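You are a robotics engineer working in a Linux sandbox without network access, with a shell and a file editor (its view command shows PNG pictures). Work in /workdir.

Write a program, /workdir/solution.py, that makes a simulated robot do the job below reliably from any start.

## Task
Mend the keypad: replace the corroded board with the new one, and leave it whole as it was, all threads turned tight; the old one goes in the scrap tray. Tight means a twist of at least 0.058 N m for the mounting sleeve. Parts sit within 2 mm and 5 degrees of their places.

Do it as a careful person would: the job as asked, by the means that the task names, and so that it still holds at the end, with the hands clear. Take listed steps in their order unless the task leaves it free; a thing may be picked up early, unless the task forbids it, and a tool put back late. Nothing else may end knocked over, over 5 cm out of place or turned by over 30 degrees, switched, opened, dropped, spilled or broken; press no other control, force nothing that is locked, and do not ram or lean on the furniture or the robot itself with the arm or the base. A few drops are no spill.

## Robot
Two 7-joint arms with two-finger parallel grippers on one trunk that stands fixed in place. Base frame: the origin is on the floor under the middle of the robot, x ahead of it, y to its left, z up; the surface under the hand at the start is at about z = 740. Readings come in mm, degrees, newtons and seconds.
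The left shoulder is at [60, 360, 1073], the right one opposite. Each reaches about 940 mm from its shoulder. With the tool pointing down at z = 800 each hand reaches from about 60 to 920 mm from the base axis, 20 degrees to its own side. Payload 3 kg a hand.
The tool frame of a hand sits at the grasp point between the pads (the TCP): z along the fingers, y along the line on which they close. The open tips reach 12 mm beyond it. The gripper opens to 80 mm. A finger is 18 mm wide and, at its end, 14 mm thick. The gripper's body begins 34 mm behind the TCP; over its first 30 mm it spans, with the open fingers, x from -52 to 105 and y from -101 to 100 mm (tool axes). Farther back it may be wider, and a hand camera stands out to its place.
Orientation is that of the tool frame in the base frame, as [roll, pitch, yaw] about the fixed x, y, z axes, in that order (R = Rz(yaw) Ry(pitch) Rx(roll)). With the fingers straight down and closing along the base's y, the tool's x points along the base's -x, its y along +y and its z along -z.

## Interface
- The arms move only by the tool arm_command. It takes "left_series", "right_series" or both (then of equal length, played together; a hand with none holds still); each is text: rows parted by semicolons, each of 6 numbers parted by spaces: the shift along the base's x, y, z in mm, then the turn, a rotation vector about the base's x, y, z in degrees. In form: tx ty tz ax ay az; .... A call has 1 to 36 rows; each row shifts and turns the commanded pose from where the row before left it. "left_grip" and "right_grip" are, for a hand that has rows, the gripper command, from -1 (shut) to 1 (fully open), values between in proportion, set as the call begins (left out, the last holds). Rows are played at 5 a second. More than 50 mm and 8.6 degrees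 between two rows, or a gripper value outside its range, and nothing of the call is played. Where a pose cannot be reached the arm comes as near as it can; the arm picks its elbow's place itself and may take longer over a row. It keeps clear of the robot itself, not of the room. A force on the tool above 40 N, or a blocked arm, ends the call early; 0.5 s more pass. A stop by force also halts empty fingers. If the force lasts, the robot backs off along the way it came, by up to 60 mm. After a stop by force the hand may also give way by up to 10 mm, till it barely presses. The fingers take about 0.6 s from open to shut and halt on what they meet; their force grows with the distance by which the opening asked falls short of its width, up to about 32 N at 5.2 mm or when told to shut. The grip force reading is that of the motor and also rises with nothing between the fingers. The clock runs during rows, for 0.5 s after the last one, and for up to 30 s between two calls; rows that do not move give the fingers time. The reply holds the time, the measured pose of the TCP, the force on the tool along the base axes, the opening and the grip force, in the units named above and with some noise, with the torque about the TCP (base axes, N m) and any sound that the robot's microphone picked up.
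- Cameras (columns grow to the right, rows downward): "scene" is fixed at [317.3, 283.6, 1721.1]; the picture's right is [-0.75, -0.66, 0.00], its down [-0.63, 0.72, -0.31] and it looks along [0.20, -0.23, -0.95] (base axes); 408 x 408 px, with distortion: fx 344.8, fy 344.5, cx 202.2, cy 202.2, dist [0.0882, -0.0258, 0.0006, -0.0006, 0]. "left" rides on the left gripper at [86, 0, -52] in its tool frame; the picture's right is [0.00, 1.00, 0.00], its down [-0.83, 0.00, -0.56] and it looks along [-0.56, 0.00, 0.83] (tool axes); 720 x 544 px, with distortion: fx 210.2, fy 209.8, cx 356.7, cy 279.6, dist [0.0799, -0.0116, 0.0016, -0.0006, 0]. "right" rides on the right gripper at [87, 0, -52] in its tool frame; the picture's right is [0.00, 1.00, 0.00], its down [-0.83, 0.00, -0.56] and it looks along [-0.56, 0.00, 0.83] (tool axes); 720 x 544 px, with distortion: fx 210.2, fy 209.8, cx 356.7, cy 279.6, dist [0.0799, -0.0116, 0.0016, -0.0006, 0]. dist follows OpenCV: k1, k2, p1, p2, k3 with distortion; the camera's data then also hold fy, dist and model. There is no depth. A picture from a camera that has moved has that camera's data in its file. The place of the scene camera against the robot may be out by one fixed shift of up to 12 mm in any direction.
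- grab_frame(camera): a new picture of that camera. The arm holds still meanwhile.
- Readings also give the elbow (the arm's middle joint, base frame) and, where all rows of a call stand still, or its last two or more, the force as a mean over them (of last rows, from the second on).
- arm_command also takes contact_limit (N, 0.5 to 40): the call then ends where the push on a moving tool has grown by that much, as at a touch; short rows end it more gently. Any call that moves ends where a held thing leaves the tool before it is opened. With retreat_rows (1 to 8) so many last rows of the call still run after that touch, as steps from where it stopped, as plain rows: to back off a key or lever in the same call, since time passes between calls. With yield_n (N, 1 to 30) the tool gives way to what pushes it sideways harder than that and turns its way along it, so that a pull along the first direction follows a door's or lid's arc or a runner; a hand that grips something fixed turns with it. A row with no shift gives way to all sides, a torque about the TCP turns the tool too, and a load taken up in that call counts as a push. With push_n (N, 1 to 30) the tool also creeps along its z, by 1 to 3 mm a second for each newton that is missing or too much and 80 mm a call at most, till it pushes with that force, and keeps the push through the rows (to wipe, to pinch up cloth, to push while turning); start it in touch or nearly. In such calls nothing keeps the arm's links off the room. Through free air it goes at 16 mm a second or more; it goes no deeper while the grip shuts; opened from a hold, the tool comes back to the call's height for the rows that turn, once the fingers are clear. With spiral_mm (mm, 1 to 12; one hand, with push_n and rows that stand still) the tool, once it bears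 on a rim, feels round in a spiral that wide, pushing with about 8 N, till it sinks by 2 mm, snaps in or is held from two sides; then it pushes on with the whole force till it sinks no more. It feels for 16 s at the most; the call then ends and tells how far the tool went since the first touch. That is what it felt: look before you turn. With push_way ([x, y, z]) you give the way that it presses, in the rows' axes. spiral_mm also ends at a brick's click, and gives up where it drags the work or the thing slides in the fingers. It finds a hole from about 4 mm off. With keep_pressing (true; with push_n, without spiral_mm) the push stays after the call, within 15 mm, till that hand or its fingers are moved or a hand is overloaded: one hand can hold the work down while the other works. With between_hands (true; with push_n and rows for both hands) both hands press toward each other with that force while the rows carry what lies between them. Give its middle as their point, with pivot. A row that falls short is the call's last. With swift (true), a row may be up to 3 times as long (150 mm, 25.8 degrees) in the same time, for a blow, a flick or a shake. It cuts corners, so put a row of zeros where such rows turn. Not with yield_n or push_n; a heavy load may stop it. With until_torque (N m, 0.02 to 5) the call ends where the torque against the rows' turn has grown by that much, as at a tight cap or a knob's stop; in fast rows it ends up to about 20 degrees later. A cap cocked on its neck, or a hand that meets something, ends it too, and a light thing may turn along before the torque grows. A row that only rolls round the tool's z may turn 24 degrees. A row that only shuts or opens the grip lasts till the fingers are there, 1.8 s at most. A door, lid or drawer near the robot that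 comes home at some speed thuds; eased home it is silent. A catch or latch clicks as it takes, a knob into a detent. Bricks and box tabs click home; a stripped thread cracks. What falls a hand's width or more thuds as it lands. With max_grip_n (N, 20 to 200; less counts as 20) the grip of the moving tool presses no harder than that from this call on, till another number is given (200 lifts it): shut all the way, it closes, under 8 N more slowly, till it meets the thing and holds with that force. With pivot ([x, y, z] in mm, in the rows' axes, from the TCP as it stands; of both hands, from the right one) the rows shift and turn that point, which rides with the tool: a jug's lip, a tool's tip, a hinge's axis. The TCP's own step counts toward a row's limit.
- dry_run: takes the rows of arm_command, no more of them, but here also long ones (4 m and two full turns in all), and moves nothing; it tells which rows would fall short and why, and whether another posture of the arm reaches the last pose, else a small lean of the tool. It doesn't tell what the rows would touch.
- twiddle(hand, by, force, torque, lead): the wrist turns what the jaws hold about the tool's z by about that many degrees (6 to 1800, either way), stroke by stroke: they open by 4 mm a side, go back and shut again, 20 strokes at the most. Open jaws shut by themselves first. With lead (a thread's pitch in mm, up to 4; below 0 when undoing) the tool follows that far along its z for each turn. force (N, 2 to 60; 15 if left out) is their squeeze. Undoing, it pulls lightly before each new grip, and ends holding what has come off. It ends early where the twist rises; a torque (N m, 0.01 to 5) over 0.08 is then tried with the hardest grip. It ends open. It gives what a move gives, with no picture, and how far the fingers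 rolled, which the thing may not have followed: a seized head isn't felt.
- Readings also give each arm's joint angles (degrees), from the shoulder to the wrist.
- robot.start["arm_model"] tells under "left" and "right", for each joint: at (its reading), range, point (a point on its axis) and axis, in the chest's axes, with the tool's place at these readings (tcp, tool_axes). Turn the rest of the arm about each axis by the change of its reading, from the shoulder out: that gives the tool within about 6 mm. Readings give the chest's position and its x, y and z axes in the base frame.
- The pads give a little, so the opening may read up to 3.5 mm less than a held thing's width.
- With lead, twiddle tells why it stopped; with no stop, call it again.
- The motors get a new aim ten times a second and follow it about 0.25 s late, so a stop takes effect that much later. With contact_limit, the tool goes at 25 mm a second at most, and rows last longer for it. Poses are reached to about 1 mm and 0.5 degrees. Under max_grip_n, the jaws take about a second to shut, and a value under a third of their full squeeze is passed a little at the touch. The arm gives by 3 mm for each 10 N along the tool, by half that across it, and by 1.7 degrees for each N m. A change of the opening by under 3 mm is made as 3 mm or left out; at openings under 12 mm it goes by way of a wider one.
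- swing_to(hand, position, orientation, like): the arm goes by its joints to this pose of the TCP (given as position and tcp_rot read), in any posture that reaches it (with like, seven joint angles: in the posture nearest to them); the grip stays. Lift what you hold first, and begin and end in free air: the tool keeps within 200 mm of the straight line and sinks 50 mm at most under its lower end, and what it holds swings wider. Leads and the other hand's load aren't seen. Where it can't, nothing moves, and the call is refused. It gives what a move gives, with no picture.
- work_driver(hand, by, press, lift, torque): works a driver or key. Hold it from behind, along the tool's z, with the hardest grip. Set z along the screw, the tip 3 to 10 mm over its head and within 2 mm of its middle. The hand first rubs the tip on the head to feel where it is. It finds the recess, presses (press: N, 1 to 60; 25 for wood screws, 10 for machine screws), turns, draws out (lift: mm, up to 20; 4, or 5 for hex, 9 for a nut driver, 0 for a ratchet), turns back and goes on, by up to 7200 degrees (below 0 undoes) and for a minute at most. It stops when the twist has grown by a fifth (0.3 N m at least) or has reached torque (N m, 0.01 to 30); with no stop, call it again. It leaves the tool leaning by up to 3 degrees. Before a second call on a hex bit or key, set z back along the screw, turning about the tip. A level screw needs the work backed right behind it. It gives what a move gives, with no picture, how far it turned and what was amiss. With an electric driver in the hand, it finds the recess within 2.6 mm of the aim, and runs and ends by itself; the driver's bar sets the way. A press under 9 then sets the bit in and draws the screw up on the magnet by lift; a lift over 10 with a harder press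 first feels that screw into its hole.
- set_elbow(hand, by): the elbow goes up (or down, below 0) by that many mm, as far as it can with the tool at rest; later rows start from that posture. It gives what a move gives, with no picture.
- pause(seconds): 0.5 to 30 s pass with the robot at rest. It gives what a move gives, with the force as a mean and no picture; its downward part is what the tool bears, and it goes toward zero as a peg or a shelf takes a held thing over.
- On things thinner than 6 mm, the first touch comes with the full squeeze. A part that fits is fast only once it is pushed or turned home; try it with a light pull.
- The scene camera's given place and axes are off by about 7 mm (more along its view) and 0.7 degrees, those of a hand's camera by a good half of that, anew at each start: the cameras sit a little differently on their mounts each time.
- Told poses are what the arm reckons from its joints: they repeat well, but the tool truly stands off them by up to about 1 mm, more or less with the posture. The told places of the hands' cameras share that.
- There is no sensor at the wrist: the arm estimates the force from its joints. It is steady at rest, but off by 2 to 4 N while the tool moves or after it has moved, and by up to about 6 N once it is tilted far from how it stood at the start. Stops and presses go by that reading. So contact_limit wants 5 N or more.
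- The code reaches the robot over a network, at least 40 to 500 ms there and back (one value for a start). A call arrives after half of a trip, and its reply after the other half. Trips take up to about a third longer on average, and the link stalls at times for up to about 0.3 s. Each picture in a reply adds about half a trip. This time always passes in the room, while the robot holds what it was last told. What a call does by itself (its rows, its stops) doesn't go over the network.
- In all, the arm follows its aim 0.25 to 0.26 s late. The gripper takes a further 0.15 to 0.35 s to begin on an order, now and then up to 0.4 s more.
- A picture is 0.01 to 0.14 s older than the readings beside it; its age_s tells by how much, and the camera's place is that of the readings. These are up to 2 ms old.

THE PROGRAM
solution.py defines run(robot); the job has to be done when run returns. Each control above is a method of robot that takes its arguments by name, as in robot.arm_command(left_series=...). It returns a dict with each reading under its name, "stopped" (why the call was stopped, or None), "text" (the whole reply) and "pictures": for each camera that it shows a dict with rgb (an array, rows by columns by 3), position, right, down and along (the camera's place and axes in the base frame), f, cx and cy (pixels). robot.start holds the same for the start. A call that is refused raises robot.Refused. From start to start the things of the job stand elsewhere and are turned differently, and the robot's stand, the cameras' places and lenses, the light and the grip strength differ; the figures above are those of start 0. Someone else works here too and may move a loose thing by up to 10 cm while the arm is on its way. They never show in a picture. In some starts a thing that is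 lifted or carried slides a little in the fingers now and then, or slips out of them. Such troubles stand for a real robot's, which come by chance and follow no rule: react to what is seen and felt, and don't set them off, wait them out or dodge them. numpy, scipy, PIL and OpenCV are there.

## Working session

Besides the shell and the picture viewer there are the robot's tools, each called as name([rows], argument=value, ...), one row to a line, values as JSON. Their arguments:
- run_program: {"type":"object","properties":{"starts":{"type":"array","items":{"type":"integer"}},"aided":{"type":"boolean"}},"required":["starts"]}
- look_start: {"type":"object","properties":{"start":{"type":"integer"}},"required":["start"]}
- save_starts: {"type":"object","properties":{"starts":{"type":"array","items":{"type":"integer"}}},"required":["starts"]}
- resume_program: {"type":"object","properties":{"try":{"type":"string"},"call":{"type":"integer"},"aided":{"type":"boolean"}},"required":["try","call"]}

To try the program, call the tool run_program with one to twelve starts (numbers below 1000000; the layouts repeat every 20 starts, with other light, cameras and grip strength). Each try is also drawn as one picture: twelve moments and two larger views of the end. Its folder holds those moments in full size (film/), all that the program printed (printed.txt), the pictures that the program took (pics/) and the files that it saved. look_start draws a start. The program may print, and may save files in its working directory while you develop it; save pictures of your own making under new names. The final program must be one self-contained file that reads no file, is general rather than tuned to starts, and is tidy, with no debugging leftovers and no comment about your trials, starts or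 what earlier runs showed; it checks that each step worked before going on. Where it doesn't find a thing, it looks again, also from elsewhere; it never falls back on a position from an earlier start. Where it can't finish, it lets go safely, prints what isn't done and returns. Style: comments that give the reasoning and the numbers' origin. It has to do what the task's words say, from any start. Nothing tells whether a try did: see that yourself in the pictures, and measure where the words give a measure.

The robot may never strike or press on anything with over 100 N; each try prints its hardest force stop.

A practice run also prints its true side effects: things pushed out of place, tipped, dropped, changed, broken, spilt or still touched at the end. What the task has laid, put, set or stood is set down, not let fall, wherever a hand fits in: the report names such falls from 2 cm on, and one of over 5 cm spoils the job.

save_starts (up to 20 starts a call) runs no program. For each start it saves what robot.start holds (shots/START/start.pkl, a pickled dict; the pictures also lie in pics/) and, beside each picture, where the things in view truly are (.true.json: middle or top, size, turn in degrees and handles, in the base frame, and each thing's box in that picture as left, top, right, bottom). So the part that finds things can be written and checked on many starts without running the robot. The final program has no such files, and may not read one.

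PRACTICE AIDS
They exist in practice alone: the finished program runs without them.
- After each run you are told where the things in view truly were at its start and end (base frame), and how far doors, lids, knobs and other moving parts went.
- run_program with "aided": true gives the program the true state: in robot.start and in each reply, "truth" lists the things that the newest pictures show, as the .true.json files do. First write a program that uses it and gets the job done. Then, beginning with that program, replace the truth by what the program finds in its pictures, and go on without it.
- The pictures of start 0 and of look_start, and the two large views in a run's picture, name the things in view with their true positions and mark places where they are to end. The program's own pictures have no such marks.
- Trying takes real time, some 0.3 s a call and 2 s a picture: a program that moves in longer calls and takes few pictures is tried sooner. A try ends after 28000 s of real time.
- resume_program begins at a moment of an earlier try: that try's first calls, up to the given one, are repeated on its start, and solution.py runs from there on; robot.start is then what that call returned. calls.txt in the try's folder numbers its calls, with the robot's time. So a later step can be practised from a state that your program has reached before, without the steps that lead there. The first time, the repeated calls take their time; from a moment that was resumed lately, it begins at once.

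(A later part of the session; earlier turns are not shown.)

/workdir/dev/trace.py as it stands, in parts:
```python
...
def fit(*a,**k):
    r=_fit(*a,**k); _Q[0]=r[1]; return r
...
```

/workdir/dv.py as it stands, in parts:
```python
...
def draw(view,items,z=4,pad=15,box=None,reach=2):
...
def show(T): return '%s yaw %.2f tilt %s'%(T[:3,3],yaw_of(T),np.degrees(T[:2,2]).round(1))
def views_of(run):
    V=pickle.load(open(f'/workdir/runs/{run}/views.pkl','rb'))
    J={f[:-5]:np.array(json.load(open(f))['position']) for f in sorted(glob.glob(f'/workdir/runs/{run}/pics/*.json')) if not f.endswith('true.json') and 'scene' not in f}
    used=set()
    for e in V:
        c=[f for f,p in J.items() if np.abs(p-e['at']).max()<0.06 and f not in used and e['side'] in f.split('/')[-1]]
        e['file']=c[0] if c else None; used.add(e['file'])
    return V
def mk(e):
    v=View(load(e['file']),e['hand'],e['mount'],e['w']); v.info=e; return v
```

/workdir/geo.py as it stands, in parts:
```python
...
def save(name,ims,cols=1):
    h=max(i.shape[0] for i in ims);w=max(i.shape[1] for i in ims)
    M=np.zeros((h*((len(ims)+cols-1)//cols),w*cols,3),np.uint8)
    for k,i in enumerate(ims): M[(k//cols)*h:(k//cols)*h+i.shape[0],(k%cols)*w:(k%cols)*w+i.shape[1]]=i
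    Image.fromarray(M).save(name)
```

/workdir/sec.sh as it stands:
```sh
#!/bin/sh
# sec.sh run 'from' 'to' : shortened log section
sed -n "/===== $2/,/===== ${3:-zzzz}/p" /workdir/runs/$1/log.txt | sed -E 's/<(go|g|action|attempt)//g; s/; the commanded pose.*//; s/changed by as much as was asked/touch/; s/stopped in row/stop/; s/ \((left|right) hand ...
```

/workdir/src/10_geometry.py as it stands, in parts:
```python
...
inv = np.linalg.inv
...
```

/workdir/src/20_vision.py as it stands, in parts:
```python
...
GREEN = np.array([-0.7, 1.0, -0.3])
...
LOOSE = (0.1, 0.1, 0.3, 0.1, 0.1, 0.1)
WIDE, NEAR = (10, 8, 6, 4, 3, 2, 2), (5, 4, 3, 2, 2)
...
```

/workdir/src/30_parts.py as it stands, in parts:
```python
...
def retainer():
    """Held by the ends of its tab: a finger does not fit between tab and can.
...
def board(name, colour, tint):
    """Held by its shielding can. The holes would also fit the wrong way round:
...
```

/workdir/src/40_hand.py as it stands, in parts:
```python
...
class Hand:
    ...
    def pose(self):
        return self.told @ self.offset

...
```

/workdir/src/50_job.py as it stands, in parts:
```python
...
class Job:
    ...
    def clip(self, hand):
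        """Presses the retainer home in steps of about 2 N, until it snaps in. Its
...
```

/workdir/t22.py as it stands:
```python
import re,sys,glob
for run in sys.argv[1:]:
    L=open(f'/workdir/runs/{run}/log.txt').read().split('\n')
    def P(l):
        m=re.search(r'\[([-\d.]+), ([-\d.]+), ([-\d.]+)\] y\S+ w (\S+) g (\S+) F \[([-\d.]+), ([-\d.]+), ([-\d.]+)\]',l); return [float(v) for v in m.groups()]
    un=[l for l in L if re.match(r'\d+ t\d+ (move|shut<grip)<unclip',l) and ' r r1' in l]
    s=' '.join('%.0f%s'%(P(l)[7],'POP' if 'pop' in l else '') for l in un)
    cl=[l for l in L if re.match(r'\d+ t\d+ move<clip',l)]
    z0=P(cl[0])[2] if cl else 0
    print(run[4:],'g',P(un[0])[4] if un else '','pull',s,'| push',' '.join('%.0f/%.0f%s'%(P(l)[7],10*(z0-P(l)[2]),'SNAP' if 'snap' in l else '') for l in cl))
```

run_program(starts=[33,34,35,36,37,38,39,20,21,22,23,25])

```text
start 33: the program ran to its end; ended at 712 s after 286 calls; force stops 0; side effects: none; picture: runs/017_start33/film.png
truly, at the start (base frame, mm): new board middle [396.0, -85.0, 746.0], turned -5.0 degrees; panel back plate middle [545.0, 100.0, 776.0], turned -90.0 degrees; mounting sleeve middle [545.0, 212.0, 784.0], turned -90.0 degrees; mounting sleeve middle [545.0, -32.0, 784.0], turned -90.0 degrees; scrap tray top [535.0, 390.0, 743.0], turned -90.0 degrees; scrap tray middle [535.0, 390.0, 754.0], turned -90.0 degrees; spares rest middle [515.0, -165.0, 746.0], turned -90.0 degrees; returned keypad panel middle [545.0, 100.0, 766.0], turned -90.0 degrees; keypad leaflet middle [812.0, 118.0, 873.0], turned -84.0 degrees
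truly, at the end (base frame, mm): panel back plate middle [545.0, 100.0, 776.0], turned -90.0 degrees; mounting sleeve middle [545.0, 212.0, 784.0], turned -108.0 degrees; mounting sleeve middle [545.0, -32.0, 784.0], turned 72.0 degrees; corroded board middle [536.0, 391.0, 750.0], turned -90.0 degrees; scrap tray top [535.0, 390.0, 743.0], turned -90.0 degrees; scrap tray middle [535.0, 390.0, 754.0], turned -90.0 degrees; spares rest middle [515.0, -165.0, 746.0], turned -90.0 degrees; returned keypad panel middle [545.0, 100.0, 766.0], turned -90.0 degrees
The keypad is mended.

start 34: the program ran to its end; ended at 373 s after 142 calls; force stops 4, the hardest at 40 N; side effects: none; picture: runs/017_start34/film.png
truly, at the start (base frame, mm): new board middle [799.0, -295.0, 746.0], turned -151.0 degrees; panel back plate middle [645.0, -50.0, 776.0], turned -90.0 degrees; mounting sleeve middle [645.0, 62.0, 784.0], turned -90.0 degrees; mounting sleeve middle [645.0, -182.0, 784.0], turned -90.0 degrees; scrap tray top [635.0, 240.0, 743.0], turned -90.0 degrees; spares rest middle [615.0, -315.0, 746.0], turned -90.0 degrees; scrap tray middle [635.0, 240.0, 754.0], turned -90.0 degrees; keypad leaflet middle [858.0, 47.0, 873.0], turned -88.0 degrees; returned keypad panel middle [645.0, -50.0, 766.0], turned -90.0 degrees
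truly, at the end (base frame, mm): new board middle [799.0, -295.0, 746.0], turned -151.0 degrees; panel back plate middle [644.0, -49.0, 776.0], turned -90.0 degrees; mounting sleeve middle [629.0, 66.0, 784.0], turned -4.0 degrees; mounting sleeve middle [554.0, -120.0, 755.0], turned 90.0 degrees; scrap tray top [635.0, 240.0, 743.0], turned -90.0 degrees; scrap tray middle [635.0, 240.0, 754.0], turned -90.0 degrees; spares rest middle [615.0, -315.0, 746.0], turned -90.0 degrees; returned keypad panel middle [645.0, -49.0, 766.0], turned -90.0 degrees
left sleeve: it slipped out of the fingers
left sleeve: the hand was stopped on its way
left sleeve: the hand was stopped on its way
left sleeve: it does not lie still
left sleeve: the hand was stopped on its way
left sleeve: the hand was stopped on its way
Stopped: the left sleeve keeps going wrong. Not done: take off the left sleeve; take off the back plate; take out the retainer; put the corroded board in the scrap tray; put in the new board; put back the retainer; put back the back plate; screw the left sleeve tight; screw the right sleeve tight

start 35: the program ran to its end; ended at 742 s after 315 calls; force stops 0; side effects: none; picture: runs/017_start35/film.png
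truly, at the start (base frame, mm): new board middle [518.0, -146.0, 754.0], turned 23.0 degrees; panel back plate middle [545.0, 150.0, 776.0], turned -90.0 degrees; mounting sleeve middle [545.0, 262.0, 784.0], turned -90.0 degrees; mounting sleeve middle [545.0, 18.0, 784.0], turned -90.0 degrees; scrap tray top [535.0, 440.0, 743.0], turned -90.0 degrees; scrap tray middle [535.0, 440.0, 754.0], turned -90.0 degrees; spares rest middle [575.0, -145.0, 746.0], turned -79.0 degrees; returned keypad panel middle [545.0, 150.0, 766.0], turned -90.0 degrees; keypad leaflet middle [753.0, 261.0, 873.0], turned -82.0 degrees
truly, at the end (base frame, mm): panel back plate middle [544.0, 150.0, 776.0], turned -90.0 degrees; mounting sleeve middle [545.0, 262.0, 784.0], turned -107.0 degrees; mounting sleeve middle [544.0, 18.0, 784.0], turned 73.0 degrees; corroded board middle [536.0, 440.0, 750.0], turned -90.0 degrees; scrap tray top [535.0, 440.0, 743.0], turned -90.0 degrees; scrap tray middle [535.0, 440.0, 754.0], turned -90.0 degrees; spares rest middle [575.0, -145.0, 746.0], turned -79.0 degrees; returned keypad panel middle [545.0, 150.0, 766.0], turned -90.0 degrees; keypad leaflet middle [753.0, 261.0, 873.0], turned -82.0 degrees
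new board: it has shifted in the fingers
The keypad is mended.

start 36: the program ran to its end; ended at 773 s after 292 calls; force stops 0; side effects: none; picture: runs/017_start36/film.png
truly, at the start (base frame, mm): new board middle [346.0, -298.0, 749.0], turned 131.0 degrees; panel back plate middle [495.0, 0.0, 776.0], turned -90.0 degrees; mounting sleeve middle [495.0, 112.0, 784.0], turned -90.0 degrees; mounting sleeve middle [495.0, -132.0, 784.0], turned -90.0 degrees; scrap tray top [485.0, 290.0, 743.0], turned -90.0 degrees; spares rest middle [340.0, -199.0, 746.0], turned -66.0 degrees; scrap tray middle [485.0, 290.0, 754.0], turned -90.0 degrees; keypad leaflet middle [696.0, -81.0, 873.0], turned -91.0 degrees; returned keypad panel middle [495.0, 0.0, 766.0], turned -90.0 degrees
truly, at the end (base frame, mm): panel back plate middle [495.0, -1.0, 776.0], turned -90.0 degrees; mounting sleeve middle [495.0, 112.0, 784.0], turned -109.0 degrees; mounting sleeve middle [495.0, -132.0, 784.0], turned 71.0 degrees; corroded board middle [486.0, 290.0, 750.0], turned -90.0 degrees; scrap tray top [485.0, 290.0, 743.0], turned -90.0 degrees; scrap tray middle [485.0, 290.0, 754.0], turned -90.0 degrees; spares rest middle [340.0, -199.0, 746.0], turned -66.0 degrees; returned keypad panel middle [495.0, 0.0, 766.0], turned -90.0 degrees
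The keypad is mended.

start 37: the program ran to its end; ended at 742 s after 293 calls; force stops 0; side effects: none; picture: runs/017_start37/film.png
truly, at the start (base frame, mm): new board middle [494.0, -178.0, 746.0], turned 109.0 degrees; panel back plate middle [595.0, 150.0, 776.0], turned -90.0 degrees; mounting sleeve middle [595.0, 262.0, 784.0], turned -90.0 degrees; mounting sleeve middle [595.0, 18.0, 784.0], turned -90.0 degrees; scrap tray top [585.0, 440.0, 743.0], turned -90.0 degrees; spares rest middle [565.0, -115.0, 746.0], turned -90.0 degrees; scrap tray middle [585.0, 440.0, 754.0], turned -90.0 degrees; returned keypad panel middle [595.0, 150.0, 766.0], turned -90.0 degrees; keypad leaflet middle [791.0, 221.0, 873.0], turned -88.0 degrees
truly, at the end (base frame, mm): panel back plate middle [595.0, 150.0, 776.0], turned -90.0 degrees; mounting sleeve middle [594.0, 262.0, 784.0], turned -106.0 degrees; mounting sleeve middle [595.0, 18.0, 784.0], turned 71.0 degrees; corroded board middle [584.0, 441.0, 750.0], turned -91.0 degrees; scrap tray middle [585.0, 440.0, 754.0], turned -90.0 degrees; spares rest middle [565.0, -115.0, 746.0], turned -90.0 degrees; returned keypad panel middle [595.0, 150.0, 766.0], turned -90.0 degrees
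The keypad is mended.

start 38: the program ran to its end; ended at 832 s after 293 calls; force stops 0; side effects: none; picture: runs/017_start38/film.png
truly, at the start (base frame, mm): new board middle [385.0, -68.0, 746.0], turned 162.0 degrees; panel back plate middle [545.0, 0.0, 776.0], turned -90.0 degrees; mounting sleeve middle [545.0, 112.0, 784.0], turned -90.0 degrees; mounting sleeve middle [545.0, -132.0, 784.0], turned -90.0 degrees; scrap tray top [535.0, 290.0, 743.0], turned -90.0 degrees; scrap tray middle [535.0, 290.0, 754.0], turned -90.0 degrees; spares rest middle [515.0, -265.0, 746.0], turned -90.0 degrees; keypad leaflet middle [724.0, -34.0, 873.0], turned -95.0 degrees; returned keypad panel middle [545.0, 0.0, 766.0], turned -90.0 degrees
truly, at the end (base frame, mm): panel back plate middle [545.0, 0.0, 776.0], turned -90.0 degrees; mounting sleeve middle [545.0, 112.0, 784.0], turned -109.0 degrees; mounting sleeve middle [545.0, -132.0, 784.0], turned 72.0 degrees; corroded board middle [535.0, 290.0, 750.0], turned -90.0 degrees; scrap tray top [535.0, 290.0, 743.0], turned -90.0 degrees; scrap tray middle [535.0, 290.0, 754.0], turned -90.0 degrees; spares rest middle [515.0, -265.0, 746.0], turned -90.0 degrees; returned keypad panel middle [545.0, 0.0, 766.0], turned -90.0 degrees
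The keypad is mended.

start 39: the program ran to its end; ended at 859 s after 315 calls; force stops 0; side effects: none; picture: runs/017_start39/film.png
truly, at the start (base frame, mm): new board middle [487.0, -293.0, 749.0], turned 68.0 degrees; panel back plate middle [645.0, 0.0, 776.0], turned -90.0 degrees; mounting sleeve middle [645.0, 112.0, 784.0], turned -90.0 degrees; mounting sleeve middle [645.0, -132.0, 784.0], turned -90.0 degrees; scrap tray top [635.0, 290.0, 743.0], turned -90.0 degrees; spares rest middle [546.0, -234.0, 746.0], turned -115.0 degrees; scrap tray middle [635.0, 290.0, 754.0], turned -90.0 degrees; returned keypad panel middle [645.0, 0.0, 766.0], turned -90.0 degrees; keypad leaflet middle [915.0, -93.0, 873.0], turned -99.0 degrees
truly, at the end (base frame, mm): panel back plate middle [645.0, 0.0, 776.0], turned -90.0 degrees; mounting sleeve middle [645.0, 112.0, 784.0], turned -108.0 degrees; mounting sleeve middle [646.0, -132.0, 784.0], turned 71.0 degrees; corroded board middle [635.0, 290.0, 750.0], turned -90.0 degrees; scrap tray top [635.0, 290.0, 743.0], turned -90.0 degrees; scrap tray middle [635.0, 290.0, 754.0], turned -90.0 degrees; spares rest middle [546.0, -234.0, 746.0], turned -115.0 degrees; returned keypad panel middle [645.0, 0.0, 766.0], turned -90.0 degrees
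retainer: it has shifted in the fingers
The keypad is mended.

start 20: the program ran to its end; ended at 787 s after 297 calls; force stops 0; side effects: none; picture: runs/017_start20/film.png
truly, at the start (base frame, mm): new board middle [510.0, -223.0, 753.0], turned -160.0 degrees; panel back plate middle [645.0, 100.0, 776.0], turned -90.0 degrees; mounting sleeve middle [645.0, 212.0, 784.0], turned -90.0 degrees; mounting sleeve middle [645.0, -32.0, 784.0], turned -90.0 degrees; scrap tray top [635.0, 390.0, 743.0], turned -90.0 degrees; spares rest middle [530.0, -155.0, 746.0], turned -60.0 degrees; scrap tray middle [635.0, 390.0, 754.0], turned -90.0 degrees; keypad leaflet middle [857.0, 2.0, 873.0], turned -93.0 degrees; returned keypad panel middle [645.0, 100.0, 766.0], turned -90.0 degrees
truly, at the end (base frame, mm): panel back plate middle [645.0, 100.0, 776.0], turned -90.0 degrees; mounting sleeve middle [645.0, 212.0, 784.0], turned -107.0 degrees; mounting sleeve middle [645.0, -32.0, 784.0], turned 71.0 degrees; corroded board middle [634.0, 389.0, 750.0], turned -91.0 degrees; scrap tray top [635.0, 390.0, 743.0], turned -90.0 degrees; spares rest middle [530.0, -155.0, 746.0], turned -60.0 degrees; scrap tray middle [635.0, 390.0, 754.0], turned -90.0 degrees; returned keypad panel middle [645.0, 100.0, 766.0], turned -90.0 degrees
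The keypad is mended.

start 21: the program ran to its end; ended at 764 s after 289 calls; force stops 0; side effects: none; picture: runs/017_start21/film.png
truly, at the start (base frame, mm): new board middle [503.0, -295.0, 754.0], turned -42.0 degrees; panel back plate middle [595.0, 50.0, 776.0], turned -90.0 degrees; mounting sleeve middle [595.0, 162.0, 784.0], turned -90.0 degrees; mounting sleeve middle [595.0, -82.0, 784.0], turned -90.0 degrees; scrap tray top [585.0, 340.0, 743.0], turned -90.0 degrees; spares rest middle [487.0, -232.0, 746.0], turned -78.0 degrees; scrap tray middle [585.0, 340.0, 754.0], turned -90.0 degrees; returned keypad panel middle [595.0, 50.0, 766.0], turned -90.0 degrees; keypad leaflet middle [861.0, 161.0, 873.0], turned -103.0 degrees
truly, at the end (base frame, mm): panel back plate middle [594.0, 50.0, 776.0], turned -90.0 degrees; mounting sleeve middle [594.0, 162.0, 784.0], turned -110.0 degrees; mounting sleeve middle [595.0, -82.0, 784.0], turned 70.0 degrees; corroded board middle [585.0, 340.0, 750.0], turned -90.0 degrees; scrap tray top [585.0, 340.0, 743.0], turned -90.0 degrees; spares rest middle [487.0, -232.0, 746.0], turned -78.0 degrees; scrap tray middle [585.0, 340.0, 754.0], turned -90.0 degrees; returned keypad panel middle [594.0, 50.0, 766.0], turned -90.0 degrees
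The keypad is mended.

start 22: the program ran to its end; ended at 726 s after 296 calls; force stops 0; side effects: none; picture: runs/017_start22/film.png
truly, at the start (base frame, mm): new board middle [611.0, -145.0, 759.0], turned -61.0 degrees; panel back plate middle [545.0, 150.0, 776.0], turned -90.0 degrees; mounting sleeve middle [545.0, 262.0, 784.0], turned -90.0 degrees; mounting sleeve middle [545.0, 18.0, 784.0], turned -90.0 degrees; scrap tray top [535.0, 440.0, 743.0], turned -90.0 degrees; spares rest middle [585.0, -122.0, 746.0], turned -95.0 degrees; scrap tray middle [535.0, 440.0, 754.0], turned -90.0 degrees; returned keypad panel middle [545.0, 150.0, 766.0], turned -90.0 degrees; keypad leaflet middle [730.0, 213.0, 873.0], turned -95.0 degrees
truly, at the end (base frame, mm): panel back plate middle [545.0, 150.0, 776.0], turned -90.0 degrees; mounting sleeve middle [545.0, 262.0, 784.0], turned -107.0 degrees; mounting sleeve middle [545.0, 18.0, 784.0], turned 72.0 degrees; corroded board middle [535.0, 441.0, 750.0], turned -90.0 degrees; scrap tray top [535.0, 440.0, 743.0], turned -90.0 degrees; scrap tray middle [535.0, 440.0, 754.0], turned -90.0 degrees; spares rest middle [585.0, -122.0, 746.0], turned -95.0 degrees; returned keypad panel middle [545.0, 150.0, 766.0], turned -90.0 degrees
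The keypad is mended.

start 23: the program ran to its end; ended at 282 s after 77 calls; force stops 0; side effects: none; picture: runs/017_start23/film.png
truly, at the start (base frame, mm): new board middle [486.0, -89.0, 746.0], turned 156.0 degrees; panel back plate middle [645.0, 100.0, 776.0], turned -90.0 degrees; mounting sleeve middle [645.0, 212.0, 784.0], turned -90.0 degrees; mounting sleeve middle [645.0, -32.0, 784.0], turned -90.0 degrees; scrap tray top [635.0, 390.0, 743.0], turned -90.0 degrees; spares rest middle [615.0, -165.0, 746.0], turned -90.0 degrees; scrap tray middle [635.0, 390.0, 754.0], turned -90.0 degrees; returned keypad panel middle [645.0, 100.0, 766.0], turned -90.0 degrees; keypad leaflet middle [905.0, 93.0, 873.0], turned -74.0 degrees
truly, at the end (base frame, mm): new board middle [486.0, -89.0, 746.0], turned 156.0 degrees; panel back plate middle [645.0, 101.0, 776.0], turned -90.0 degrees; mounting sleeve middle [613.0, 224.0, 784.0], turned -9.0 degrees; mounting sleeve middle [548.0, 30.0, 755.0], turned 90.0 degrees; scrap tray top [635.0, 390.0, 743.0], turned -90.0 degrees; scrap tray middle [635.0, 390.0, 754.0], turned -90.0 degrees; spares rest middle [615.0, -165.0, 746.0], turned -90.0 degrees; returned keypad panel middle [645.0, 100.0, 766.0], turned -90.0 degrees
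left sleeve: it slipped out of the fingers
Stopped: the left sleeve is out of reach. Not done: take off the left sleeve; take off the back plate; take out the retainer; put the corroded board in the scrap tray; put in the new board; put back the retainer; put back the back plate; screw the left sleeve tight; screw the right sleeve tight

start 25: the program ran to its end; ended at 718 s after 289 calls; force stops 0; side effects: none; picture: runs/017_start25/film.png
truly, at the start (base frame, mm): new board middle [641.0, -261.0, 754.0], turned -149.0 degrees; panel back plate middle [645.0, 0.0, 776.0], turned -90.0 degrees; mounting sleeve middle [645.0, 112.0, 784.0], turned -90.0 degrees; mounting sleeve middle [645.0, -132.0, 784.0], turned -90.0 degrees; scrap tray top [635.0, 290.0, 743.0], turned -90.0 degrees; scrap tray middle [635.0, 290.0, 754.0], turned -90.0 degrees; spares rest middle [655.0, -307.0, 746.0], turned -59.0 degrees; returned keypad panel middle [645.0, 0.0, 766.0], turned -90.0 degrees; keypad leaflet middle [858.0, 129.0, 873.0], turned -76.0 degrees
truly, at the end (base frame, mm): panel back plate middle [645.0, 0.0, 776.0], turned -90.0 degrees; mounting sleeve middle [644.0, 112.0, 784.0], turned -110.0 degrees; mounting sleeve middle [645.0, -132.0, 784.0], turned 72.0 degrees; corroded board middle [635.0, 290.0, 750.0], turned -90.0 degrees; scrap tray top [635.0, 290.0, 743.0], turned -90.0 degrees; scrap tray middle [635.0, 290.0, 754.0], turned -90.0 degrees; spares rest middle [655.0, -307.0, 746.0], turned -59.0 degrees; returned keypad panel middle [645.0, 0.0, 766.0], turned -90.0 degrees; keypad leaflet middle [858.0, 129.0, 873.0], turned -76.0 degrees
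The keypad is mended.
```

```bash
cd /workdir && cp solution.py old/solution_017_dev.py && W=200 ./sec.sh 017_start34 'take off the left sleeve' | head -60
```

```text
===== take off the left sleeve 46
47 t154 move<travel<rest<travel r r2  [553.2,-119.7,828.1] y-0.3 w 20.9 g 0.0 F [-0.1,-0.1,0.1] J [22,4,28] 
48 t157 move<travel<rest<travel r r10  [515.2,-449.7,889.9] y0.1 w 20.9 g 0.0 F [-0.6,0.2,-0.8] J [-3,-8,-12] 
49 t160 move<travel<reserve l r8 {'grip': 1.0} [515.0,99.0,939.7] y0.4 w 79.9 g 0.0 F [0.4,1.3,-1.7] J [19,11,32] 
50 look 17 reserve<park l
   ## reserve [-92. 150.   0.] y0.00 t[-0.  0.]
51 t162 move<travel<approach<fetch l r7 {'grip': -0.5} [646.2,62.0,817.0] y0.3 w 19.8 g 0.1 F [-1.4,-0.7,-0.4] J [20,7,32] 
52 look 18 approach<fetch<park l
   ## recognise left sleeve exp [645.89  62.26 768.97] y0.08 t[0. 0.] got [645.39  63.48 769.08] y3.01 t[0. 0.] q0.85 T[]
53 t164 move<settlerip<fetch l r1  [644.5,63.5,803.2] y3.3 w 19.8 g 0.0 F [-1.6,0.9,-1.6] J [21,6,34] 
54 t165 move<settlerip<fetch l r1  [645.0,63.4,802.4] y3.2 w 19.8 g 0.2 F [-1.7,1.3,-0.4] J [21,6,34] 
55 t166 move<settlerip<fetch l r1  [645.4,62.4,802.6] y2.6 w 19.8 g 0.0 F [-1.6,0.6,-1.2] J [21,7,34] 
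56 t167 move<settlerip<fetch l r1  [643.9,62.9,802.1] y3.2 w 19.8 g 0.1 F [-2.8,-1.0,-0.2] J [21,6,34] 
57 t168 move<feelrip<fetch l r5 {'contact_limit': 7} [644.3,63.0,789.5] y3.2 w 19.8 g 0.1 F [0.5,0.0,0.8] J [21,6,34] 
58 t170 shutrip<fetch<park l r1 {'max_grip_n': 200,'grip': -1.0} [644.3,62.8,789.6] y3.2 w 14.0 g 32.0 F [0.6,-0.1,0.4] J [21,6,34] 
59 t244 twiddle<unscrew<fetch<park l twiddle {'hand': 'left','by': -1800,'lead': -1.0,'force': 30} [645.0,63.0,792.5] y103.9 w 23.9 g 0.0 F [-1.7,2.7,-1.3] J [48,-23,116] ['fingers rolled: -1000.0','s
60 t261 twiddle<unscrew<fetch<park l twiddle {'hand': 'left','by': -1800,'lead': -1.0,'force': 30} [645.3,62.6,797.4] y103.7 w 13.9 g 32.4 F [-2.4,-0.2,-1.0] J [52,-27,113] ['fingers rolled: -180.0','
61 t262 shut<unscrew<fetch<park l r1 {'max_grip_n': 200,'grip': -1.0} [645.4,62.6,797.5] y103.7 w 13.9 g 32.1 F [-2.4,-0.2,-1.1] J [52,-27,113] 
62 t263 move<unscrew<fetch<park l r1  [645.3,62.6,799.2] y103.7 w 13.9 g 31.7 F [-1.0,-0.3,-1.8] J [52,-27,113] 
63 look 19 unscrew<fetch<park l
64 t265 move<feel<fetch<park l r6 {'contact_limit': 15} [645.5,62.7,816.5] y103.7 w 13.9 g 32.0 F [-0.7,0.7,-3.1] J [52,-28,114] 
65 t266 move<fetch<park l r1  [645.6,62.8,816.4] y103.7 w 13.9 g 31.8 F [-0.9,0.6,-3.0] J [52,-28,114] 
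66 look 20 check_hold<_check_hold<fetch<park l
   ## hold left sleeve was [  0.    0.  -20.5] y-0.00 t[0. 0.] now [ -0.73  -0.06 -19.6 ] y-0.01 t[-0.3  0. ] 
67 t269 move<carry<set_down<park l r16  [618.5,73.0,811.8] y72.8 w 0.0 g 24.8 F [-1.3,1.5,-1.4] J [49,-22,85] ['stop 6: the held thing left the tool
68 t270 open<let_go<put_aside l r1 {'grip': -0.82} [619.5,73.3,811.5] y72.8 w 7.9 g 0.0 F [-1.3,0.1,-1.6] J [49,-22,85] 
69 t271 move<let_go<put_aside l r2  [619.1,73.4,839.2] y72.8 w 7.9 g 0.0 F [-1.9,0.0,-2.0] J [50,-24,86] 
70 t274 move<travel<seek l r10 {'grip': 1.0} [568.2,73.9,909.3] y-0.3 w 79.9 g 0.1 F [-0.4,-0.6,-1.9] J [42,-13,25] 
71 look 21 seek<_attempt l
   ## seek left sleeve [653.5   66.37 740.37] y36.68 t[8.2 3. ] T[]
===== take off the left sleeve 71
72 t277 move<travel<reserve l r2 {'grip': 1.0} [515.2,99.5,939.1] y-0.1 w 79.9 g 0.0 F [-0.1,-2.2,-2.3] J [44,-14,28] 
73 look 22 reserve<park l
   ## reserve [-92. 150.   0.] y0.00 t[-0.  0.]
74 t280 move<travel<approach<fetch l r8 {'grip': -0.5} [661.2,68.4,790.2] y-23.6 w 20.2 g 0.0 F [2.1,-0.1,-0.1] J [30,-7,-8] 
75 look 23 approach<fetch<park l
   ## recognise left sleeve exp [653.5   66.37 740.37] y36.68 t[8.2 3. ] got None q0.38 T[]
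76 t281 move<travel<seek l r2  [659.9,68.2,826.3] y-23.6 w 20.2 g 0.0 F [-1.2,1.0,-1.4] J [31,-7,-7] 
77 t283 move<travel<seek l r4 {'grip': 1.0} [602.6,66.1,909.3] y0.0 w 79.6 g 0.1 F [-1.8,1.1,-0.8] J [43,-15,23] 
78 look 24 seek<approach<fetch l
   ## seek left sleeve [590.79 -42.73 739.76] y18.11 t[-14.3   7.7] T[]
79 t286 move<travel<approach<fetch l r7 {'grip': -0.5} [578.1,-37.7,786.2] y20.5 w 20.2 g 0.1 F [-1.8,2.0,-0.2] J [52,-13,45] 
80 look 25 approach<fetch<park l
   ## recognise left sleeve exp [590.79 -42.73 739.76] y18.11 t[-14.3   7.7] got None q0.28 T[]
81 t288 move<travel<seek l r2  [578.1,-37.1,826.5] y20.5 w 20.2 g 0.1 F [-1.4,-0.6,-0.6] J [54,-15,46] 
82 t290 move<travel<seek l r5 {'grip': 1.0} [539.8,-42.4,909.9] y0.1 w 79.9 g 0.1 F [-1.3,1.1,-2.1] J [54,-15,34] 
83 look 26 seek<approach<fetch l
   ## seek left sleeve [655.69  82.35 740.84] y0.93 t[12.2  8.2] T[]
84 t293 move<travel<approach<fetch l r8 {'grip': -0.5} [666.1,88.4,787.9] y-1.0 w 19.4 g 0.0 F [-0.7,2.0,-1.1] J [30,-10,6] 
85 look 27 approach<fetch<park l
   ## recognise left sleeve exp [655.69  82.35 740.84] y0.93 t[12.2  8.2] got None q0.05 T[]
86 t295 move<travel<seek l r2  [665.7,87.9,828.3] y-1.0 w 19.4 g 0.2 F [-1.2,-0.1,-2.9] J [30,-10,8] 
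87 t296 move<travel<seek l r3 {'grip': 1.0} [604.7,82.0,909.8] y0.1 w 79.9 g 0.1 F [-0.1,0.6,-0.6] J [44,-18,21] 
88 look 28 seek<approach<fetch l
   ## seek left sleeve [648.46  65.72 739.52] y25.78 t[ 4.7 -3.6] T[]
89 t299 move<travel<approach<fetch l r6 {'grip': -0.5} [653.0,62.8,810.0] y26.2 w 19.8 g 0.1 F [-1.2,0.3,1.5] J [43,-18,44] ['stop 6: passed its limit at 40 N (the readings are from after the stop); t
90 t301 move<let_go<put_aside l r2  [653.2,62.8,837.6] y26.1 w 19.8 g 0.0 F [-1.1,-0.1,-1.0] J [43,-19,44] 
===== take off the left sleeve 90
91 t302 move<travel<reserve l r5 {'grip': 1.0} [514.5,98.7,939.7] y-0.2 w 79.9 g 0.1 F [1.4,-0.3,-2.4] J [48,-18,27] 
92 look 29 reserve<park l
```

```bash
cd /workdir && W=200 ./sec.sh 017_start23 'take off the left sleeve' | head -50
```

```text
===== take off the left sleeve 46
47 t150 move<travel<rest<travel r r1  [554.0,30.4,828.8] y0.4 w 19.9 g 0.0 F [-0.5,-2.6,-1.0] J [38,1,40] 
48 t153 move<travel<rest<travel r r10  [514.1,-300.5,889.3] y-0.1 w 19.9 g 0.0 F [0.3,-0.3,1.3] J [14,-7,7] 
49 t155 move<travel<reserve l r8 {'grip': 1.0} [517.2,249.2,939.6] y0.0 w 80.0 g 0.1 F [-0.2,1.2,-1.4] J [4,10,14] 
50 look 17 reserve<park l
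   ## reserve [-92. 150.   0.] y-0.00 t[-0. -0.]
51 t158 move<travel<approach<fetch l r7 {'grip': -0.5} [645.9,211.1,816.9] y-0.1 w 20.5 g 0.3 F [-2.3,-0.8,0.0] J [7,7,19] 
52 look 18 approach<fetch<park l
   ## recognise left sleeve exp [646.82 211.49 769.46] y-0.15 t[ 0. -0.] got [645.13 212.48 769.52] y-4.28 t[ 0. -0.] q0.88 T[]
53 t159 move<settlerip<fetch l r1  [644.4,212.1,803.3] y-4.2 w 20.5 g 0.2 F [0.6,-0.2,-1.6] J [7,7,15] 
54 t161 move<feelrip<fetch l r5 {'contact_limit': 7} [644.7,212.0,790.5] y-4.1 w 20.5 g 0.0 F [1.3,-0.4,-2.1] J [7,7,16] 
55 t162 shutrip<fetch<park l r1 {'max_grip_n': 200,'grip': -1.0} [644.9,212.3,789.7] y-4.1 w 13.9 g 38.8 F [1.7,-0.3,-1.1] J [7,7,16] 
56 t226 twiddle<unscrew<fetch<park l twiddle {'hand': 'left','by': -1800,'lead': -1.0,'force': 30} [645.4,212.0,792.3] y116.2 w 22.9 g 0.1 F [0.0,-0.8,-2.2] J [35,-20,117] ['fingers rolled: -840.0','s
57 t257 twiddle<unscrew<fetch<park l twiddle {'hand': 'left','by': -1800,'lead': -1.0,'force': 30} [644.7,212.1,797.8] y116.4 w 13.9 g 24.2 F [-1.4,-1.4,-1.3] J [41,-27,112] ['fingers rolled: -360.0',
58 t258 shut<unscrew<fetch<park l r1 {'max_grip_n': 200,'grip': -1.0} [644.7,212.0,797.8] y116.4 w 13.9 g 23.4 F [-1.5,-1.5,-1.1] J [41,-27,112] 
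59 t259 move<unscrew<fetch<park l r1  [645.0,212.2,799.8] y116.4 w 13.9 g 23.9 F [-1.5,-1.9,-1.7] J [43,-29,112] 
60 look 19 unscrew<fetch<park l
61 t261 move<feel<fetch<park l r6 {'contact_limit': 15} [645.0,212.0,816.5] y116.4 w 13.9 g 23.5 F [-1.2,-2.4,-3.6] J [44,-30,112] 
62 t262 move<fetch<park l r1  [645.1,212.0,816.4] y116.4 w 13.9 g 24.6 F [-1.2,-2.3,-3.6] J [44,-30,112] 
63 look 20 check_hold<_check_hold<fetch<park l
   ## hold left sleeve was [  0.    0.  -20.5] y-0.00 t[0. 0.] now [ -0.22  -0.02 -19.51] y-0.04 t[-0.6  0. ] 
64 t265 move<carry<set_down<park l r18  [611.8,225.2,811.8] y68.9 w 0.0 g 30.2 F [0.3,-1.7,-1.3] J [35,-20,68] ['stop 8: the held thing left the tool
65 t266 open<let_go<put_aside l r1 {'grip': -0.82} [611.9,225.1,811.9] y68.9 w 8.0 g 0.0 F [0.2,-1.5,-1.4] J [35,-20,68] 
66 t268 move<let_go<put_aside l r2  [611.7,224.7,839.8] y68.9 w 8.0 g 0.0 F [-1.4,-0.8,-2.9] J [37,-22,70] 
67 t270 move<travel<seek l r9 {'grip': 1.0} [560.9,224.8,909.4] y-0.3 w 80.0 g 0.0 F [0.6,-1.4,-2.3] J [30,-15,12] 
68 look 21 seek<_attempt l
   ## seek left sleeve [632.1  223.61 740.73] y38.36 t[4.8 4. ] T[]
===== take off the left sleeve 68
69 t272 move<travel<reserve l r2 {'grip': 1.0} [516.5,248.6,939.3] y0.0 w 80.0 g 0.1 F [0.1,-0.1,-2.0] J [30,-16,14] 
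70 look 22 reserve<park l
   ## reserve [-92. 150.   0.] y-0.00 t[-0. -0.]
71 t275 move<travel<approach<fetch l r7 {'grip': -0.5} [635.8,226.6,789.2] y-21.8 w 20.5 g 0.0 F [1.3,-0.8,-2.2] J [22,-9,-22] 
72 look 23 approach<fetch<park l
   ## recognise left sleeve exp [632.1  223.61 740.73] y38.36 t[4.8 4. ] got None q0.26 T[]
73 t276 move<travel<seek l r2  [635.3,226.9,828.5] y-21.7 w 20.5 g 0.0 F [0.5,0.6,-3.9] J [22,-10,-21] 
74 t278 move<travel<seek l r4 {'grip': 1.0} [581.5,224.2,909.8] y0.2 w 79.8 g 0.0 F [2.1,-0.9,-1.3] J [33,-18,10] 
75 look 24 seek<approach<fetch l
   ## seek left sleeve [920.36   2.75 739.82] y19.87 t[1.5 6.8] T[]
Traceback (most recent call last):
  File "solution.py",line 1285,in _attempt
    try: return _att(self,part,step)
                ~~~~^^^^^^^^^^^^^^^^
  File "solution.py",line 1209,in attempt
    return step()
  File "solution.py",line 1276,in go
    return step()
  File "solution.py",line 1191,in <lambda>
    ("take off the left sleeve",sleeves["left"],lambda: self.park(left,sleeves["left"],-92,150)),
                                                          ~~~~~~~~~^^^^^^^^^^^^^^^^^^^^^^^^^^^^^^^^^
  File "solution.py",line 1050,in park
```

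```bash
cd /workdir && cat > t25.py <<'EOF'
from dv import *
ims=[]
for run,ks in (('017_start34',(21,26)),('017_start23',(21,24))):
    V=views_of(run)
    ims.append(np.hstack([np.clip(mk(V[k]).image,0,255).astype(np.uint8) for k in ks]))
Image.fromarray(np.vstack(ims)).save('tmp_a.png')
EOF
python t25.py; for r in runs/017_*; do echo $r $(grep -E "shut(<grip<fetch<park|<unscrew)" $r/log.txt | sed -E 's/.* g ([0-9.]+) F.*/\1/' | head -4); done; python t22.py 017_start{33,35,36,37,38,39,20,21,22,25} | cut -c1-200
```

```text
runs/017_start20 40.8 25.3 41.4 25.4
runs/017_start21 33.1 33.0 32.9 32.8
runs/017_start22 37.1 29.7 37.3 30.6
runs/017_start23 38.8 30.5 38.8 23.4
runs/017_start25 38.7 23.6 38.7 23.5
runs/017_start33 37.2 30.0 36.5 29.8
runs/017_start34 32.1 32.5 32.0 32.1
runs/017_start35 27.7 27.9 27.9 28.1
runs/017_start36 24.4 25.6 24.9 24.5
runs/017_start37 32.2 32.2 32.3 32.4
runs/017_start38 49.6 30.6 50.2 30.6
runs/017_start39 47.6 29.2 48.4 29.4
start33 g 37.1 pull 2 -2 -4 -6 -0POP | push 2/0 5/1 7/2 9/3 12/4 12/6 14/7 17/15SNAP 2/13
start35 g 27.6 pull -1 -3 -7 -2POP | push 1/0 3/1 5/1 6/1 8/3 9/3 11/6 12/14SNAP -0/12
start36 g 24.7 pull -1 -4 -7 -10 -3POP | push 3/0 6/0 8/-3 10/-3 14/-2 14/-1 14/13SNAP 4/12
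start37 g 32.6 pull 1 -2 -4 -8 -1POP | push 3/0 5/1 5/2 7/3 9/5 12/5 11/16SNAP 2/15
start38 g 50.0 pull 6 3 -1 -4 -9 -11 -0POP | push 3/0 5/0 8/1 9/1 11/2 13/2 16/3 18/3 20/4 22/14SNAP 1/12
start39 g 48.5 pull -2 -4 -9 -11 -14 4POP | push 1/0 3/0 6/0 7/1 10/1 11/2 14/3 16/3 17/3 19/4 20/5 20/5 24/4 26/12SNAP -1/10
start20 g 41.2 pull -2 -5 -7 -1POP | push 1/0 3/1 6/2 5/2 8/2 9/3 11/4 13/9 13/7 12/17SNAP 2/16
start21 g 33.3 pull 3 -2 -4 -9 -2POP | push 2/0 4/0 7/0 8/0 11/2 13/2 15/2 19/3 21/4 22/6 24/14SNAP 3/12
start22 g 37.0 pull -0POP -0 -2 -2 | push 2/0 4/0 6/1 8/2 10/4 12/8 12/10 15/12 18/15 20/15 22/16 25/16 24/17 26/17 28/18SNAP 2/16
start25 g 38.8 pull 1POP 0 -1 -1 | push 3/0 5/0 6/1 8/0 10/1 12/1 14/2 16/4 16/5 18/14SNAP 2/12
```

View /workdir/tmp_a.png

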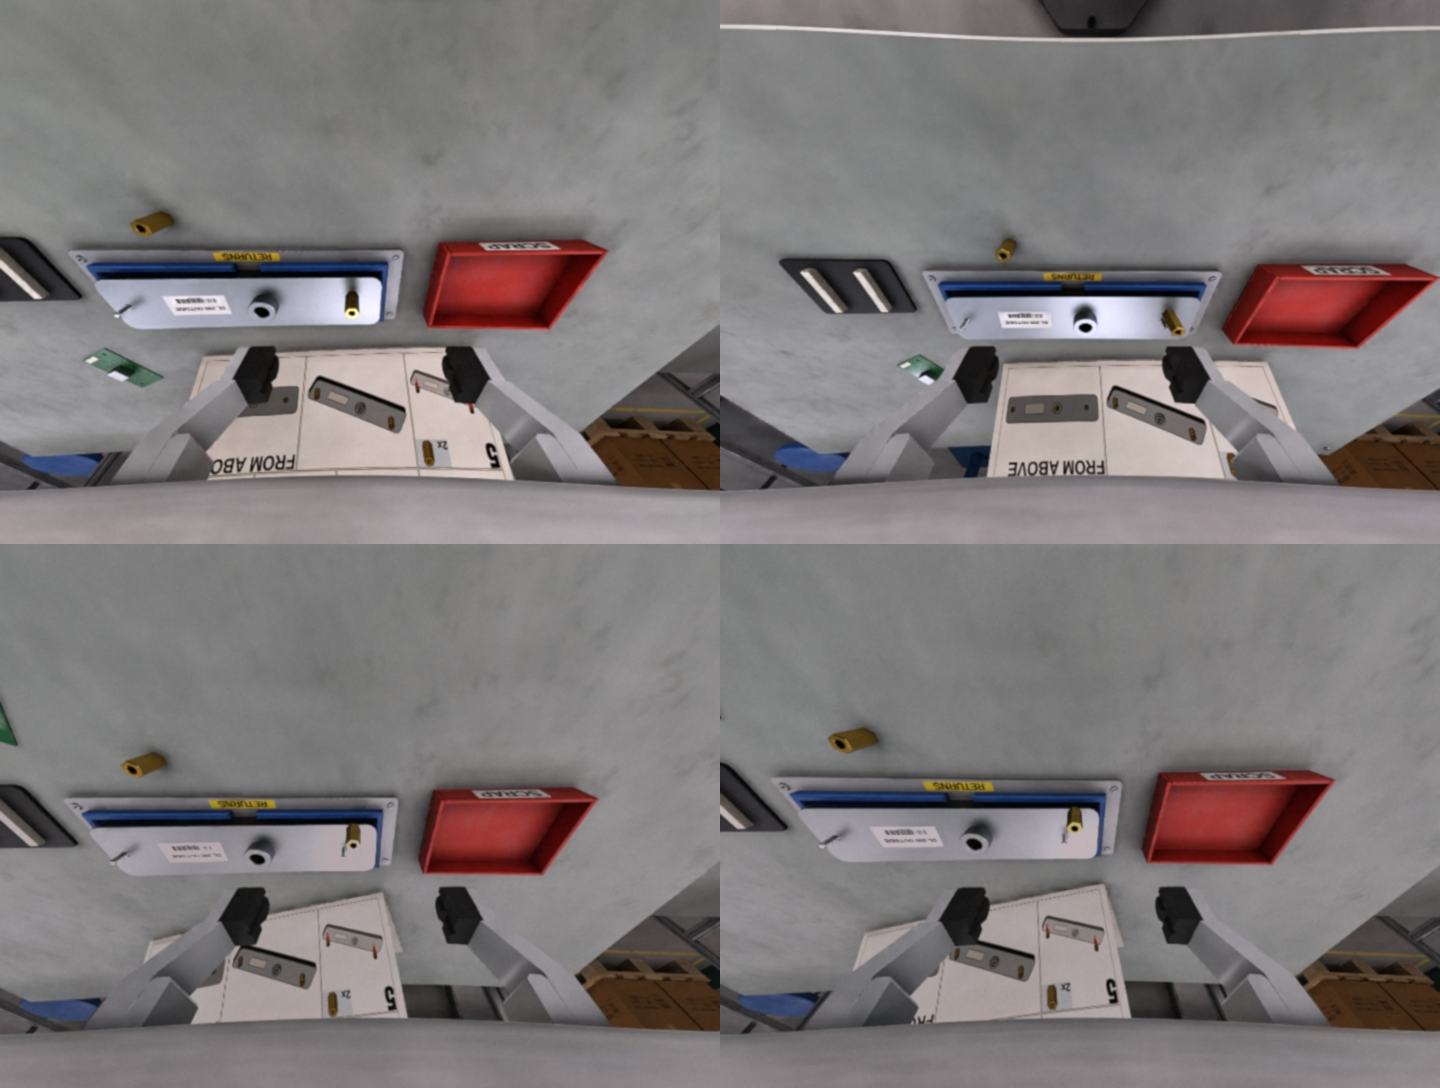

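```bash
cd /workdir && W=190 ./sec.sh 017_start35 'put in the new' 'put back the retainer' | grep -n -B8 -A9 "put_aside" | head -34; echo; W=190 ./sec.sh 017_start39 'take out the retainer' | grep -m1 -B9 -A9 "put_aside"; grep -h -B4 "left the tool" runs/01[2-4]*/log.txt | cut -c1-170
```

```text
17-162 t383 move<settlerip<fetch r r1  [516.2,-146.9,774.7] y113.2 w 27.6 g 0.1 F [0.2,-0.8,-0.3] J [8,11,-58] 
18-163 t384 move<settlerip<fetch r r1  [516.4,-147.9,774.8] y113.1 w 27.6 g 0.0 F [-0.3,-0.9,-0.8] J [8,11,-58] 
19-164 t385 move<feelrip<fetch r r5 {'contact_limit': 7} [518.5,-147.4,762.0] y113.1 w 27.6 g 0.0 F [-0.6,-0.6,2.2] J [10,8,-56] 
20-165 t386 shutrip<fetch<mount r r1 {'max_grip_n': 200,'grip': -1.0} [518.5,-147.4,762.0] y113.1 w 21.3 g 27.8 F [0.0,-1.2,0.4] J [10,8,-56] 
21-166 t388 move<feel<fetch<mount r r6 {'contact_limit': 15} [518.0,-147.4,779.5] y113.1 w 21.3 g 27.9 F [0.3,-1.7,-1.3] J [6,12,-58] 
22-167 t389 move<fetch<mount<fit_new_board r r2  [518.5,-147.1,797.4] y113.1 w 21.3 g 28.7 F [0.9,0.1,-1.5] J [3,16,-61] 
23-168 look 46 check_hold<_check_hold<fetch<mount r
24-   ## hold new board was [  0.44   0.   -14.29] y-0.00 t[0. 0.] now [  0.44   0.   -14.29] y-0.00 t[0. 0.] 
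25:169 t395 move<carry<put_aside r r26  [355.4,49.7,779.5] y-0.4 w 21.3 g 27.8 F [-0.3,-1.1,-1.6] J [47,6,60] 
26:170 t398 move<feel<put_aside r r11 {'contact_limit': 6.0} [355.9,50.1,753.9] y-0.4 w 21.3 g 28.5 F [0.4,-0.8,0.0] J [48,5,61] ["stop 11: touch
27:171 t399 open<let_go<put_aside r r1 {'grip': -0.29} [355.9,50.1,753.9] y-0.4 w 28.3 g 0.2 F [-0.2,-0.8,-1.2] J [48,5,61] 
28:172 t400 move<let_go<put_aside r r2  [355.6,49.8,781.8] y-0.4 w 28.3 g 0.2 F [0.4,-0.7,-1.6] J [47,6,60] 
29-173 t401 move<travel<seek r r2  [355.6,49.2,827.7] y-0.4 w 28.3 g 0.2 F [0.9,-1.2,-3.0] J [46,8,59] 
30-174 t403 move<travel<seek r r3 {'grip': 1.0} [306.5,50.5,910.0] y-0.5 w 80.1 g 0.1 F [0.5,-1.2,-1.0] J [48,11,60] 
31-175 look 47 seek<_attempt r
32-   ## seek new board [357.99  50.41 738.62] y-0.57 t[-0.1  0.6] T[]
33-===== put in the new board 175
34-176 t404 move<travel<reserve r r4 {'grip': 1.0} [414.8,50.8,940.3] y-0.4 w 80.1 g 0.1 F [-0.7,-0.6,-1.5] J [42,8,51] 
35-177 look 48 reserve<fit_new_board r
36-   ## reserve [-119. -140.    0.] y0.00 t[0. 0.]
37-178 t406 move<travel<look_at_housing<fit_new_board r r6 {'grip': 0.5} [545.0,79.8,805.7] y-0.4 w 59.8 g 0.1 F [0.3,-1.3,-1.5] J [38,4,45] 

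180 look 49 approach<fetch<mount<fit_retainer r
   ## recognise retainer exp [550.53  36.65 739.89] y-0.02 t[-0.  0.] got [550.3   36.72 739.62] y0.03 t[-0.  0.] q0.89 T[]
181 t476 move<settlerip<fetch r r1  [549.2,60.2,767.4] y90.0 w 27.9 g 0.0 F [1.1,0.8,-2.3] J [37,4,-46] 
182 t478 move<feelrip<fetch r r5 {'contact_limit': 7} [549.9,60.2,755.1] y90.0 w 27.9 g 0.0 F [0.5,0.0,1.5] J [37,4,-46] 
183 t480 shutrip<fetch<mount r r1 {'max_grip_n': 200,'grip': -1.0} [549.9,60.2,755.1] y89.9 w 20.9 g 47.7 F [0.7,0.2,2.3] J [37,4,-46] 
184 t482 move<feel<fetch<mount r r6 {'contact_limit': 15} [549.6,59.6,772.5] y89.9 w 20.9 g 48.5 F [2.0,0.4,-2.1] J [37,4,-46] 
185 t483 move<fetch<mount<fit_retainer r r2  [549.5,59.8,799.0] y89.9 w 20.9 g 48.1 F [0.7,0.8,-3.2] J [36,4,-46] 
186 look 50 check_hold<_check_hold<fetch<mount r
   ## hold retainer was [-24.35  -2.   -15.49] y-90.00 t[0. 0.] now [-24.35  -2.   -15.49] y-90.00 t[0. 0.] 
187 t485 move<carry<put_aside r r4  [547.4,59.9,779.9] y89.9 w 20.9 g 48.1 F [1.7,-0.8,-0.8] J [37,4,-46] 
188 t488 move<feel<put_aside r r11 {'contact_limit': 6.0} [547.8,60.3,755.0] y89.9 w 20.9 g 48.0 F [2.3,-0.9,-1.3] J [37,4,-46] ["stop 11: touch
189 t490 open<let_go<put_aside r r1 {'grip': -0.3} [547.4,60.2,755.1] y89.9 w 27.9 g 0.0 F [2.5,-0.3,-1.1] J [37,4,-46] 
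190 t491 move<let_go<put_aside r r2  [547.3,60.3,783.0] y90.0 w 27.9 g 0.0 F [1.9,1.0,-2.2] J [36,5,-46] 
191 t492 move<travel<seek r r2  [547.1,60.2,828.0] y89.9 w 27.9 g 0.0 F [1.9,-0.6,-1.9] J [36,5,-46] 
192 t496 move<travel<seek r r12 {'grip': 1.0} [495.0,60.5,909.3] y-0.1 w 80.1 g 0.0 F [1.3,1.4,-1.1] J [53,-9,41] 
193 look 51 seek<_attempt r
   ## seek retainer [549.75  35.51 739.69] y-0.09 t[-1.6 -0.2] T[]
===== put back the retainer 193
194 t501 move<travel<approach<fetch r r14 {'grip': -0.3} [548.4,58.7,782.8] y89.8 w 27.9 g 0.2 F [0.9,-0.3,-1.4] J [36,5,-44] 
153 t428 move<feel<fetch<mount r r6 {'contact_limit': 15} [403.7, -270.2, 772.2] y-36.8 w 21.0 g 41.9 F [-1.4, 0.4, 0.5] J [1, 8, 70] 
154 t429 move<fetch<mount<fit_new_board r r2  [403.0, -270.4, 798.5] y-36.9 w 21.0 g 41.5 F [-1.4, -0.2, -0.2] J [-6, 17, 64] 
155 look 44 check_hold<_check_hold<fetch<mount r
   ## hold new board was [ -0.21   0.   -14.42] y-0.00 t[0. 0.] now [ -0.36   0.04 -14.17] y-0.13 t[-0.8 -0. ] true-est [ 0.8 -0.3  0.7] yaw 0 tilt 0
156 t432 move<carry<insert<mount r r24  [453.8, -201.2, 798.7] y-23.6 w 0.0 g 32.1 F [-2.1, 0.0, 1.5] J [-2, 20, 59] ['stopped in row 9 (right hand): the held thing left 
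```

```bash
cd /workdir && cat > t25.py <<'EOF'
from dv import *
ims=[]
for run,k,part,held in (('017_start35',46,board('n',GREEN,None),pose((0.44,0,-14.29))),('017_start39',50,retainer(),pose((-24.35,-2,-15.49),-90))):
    V=views_of(run); v=mk(V[k])
    ims.append(draw(v,[(part.shape,v.hand@held)],z=2,box=(180,220,540,480)))
    T,q=fit([v],part.shape,v.hand@held,LOOSE,(16,12)+WIDE); print(show(inv(v.hand)@T),q)
Image.fromarray(np.hstack(ims)).save('tmp_a.png')
EOF
python t25.py
```

```text
[ -0.83  -0.39 -12.84] yaw -0.81 tilt [-1.2  0.9] 0.4843895989956136
[-25.39  -1.84 -14.42] yaw -90.39 tilt [ 0.  -0.1] 0.49652342048345827
```

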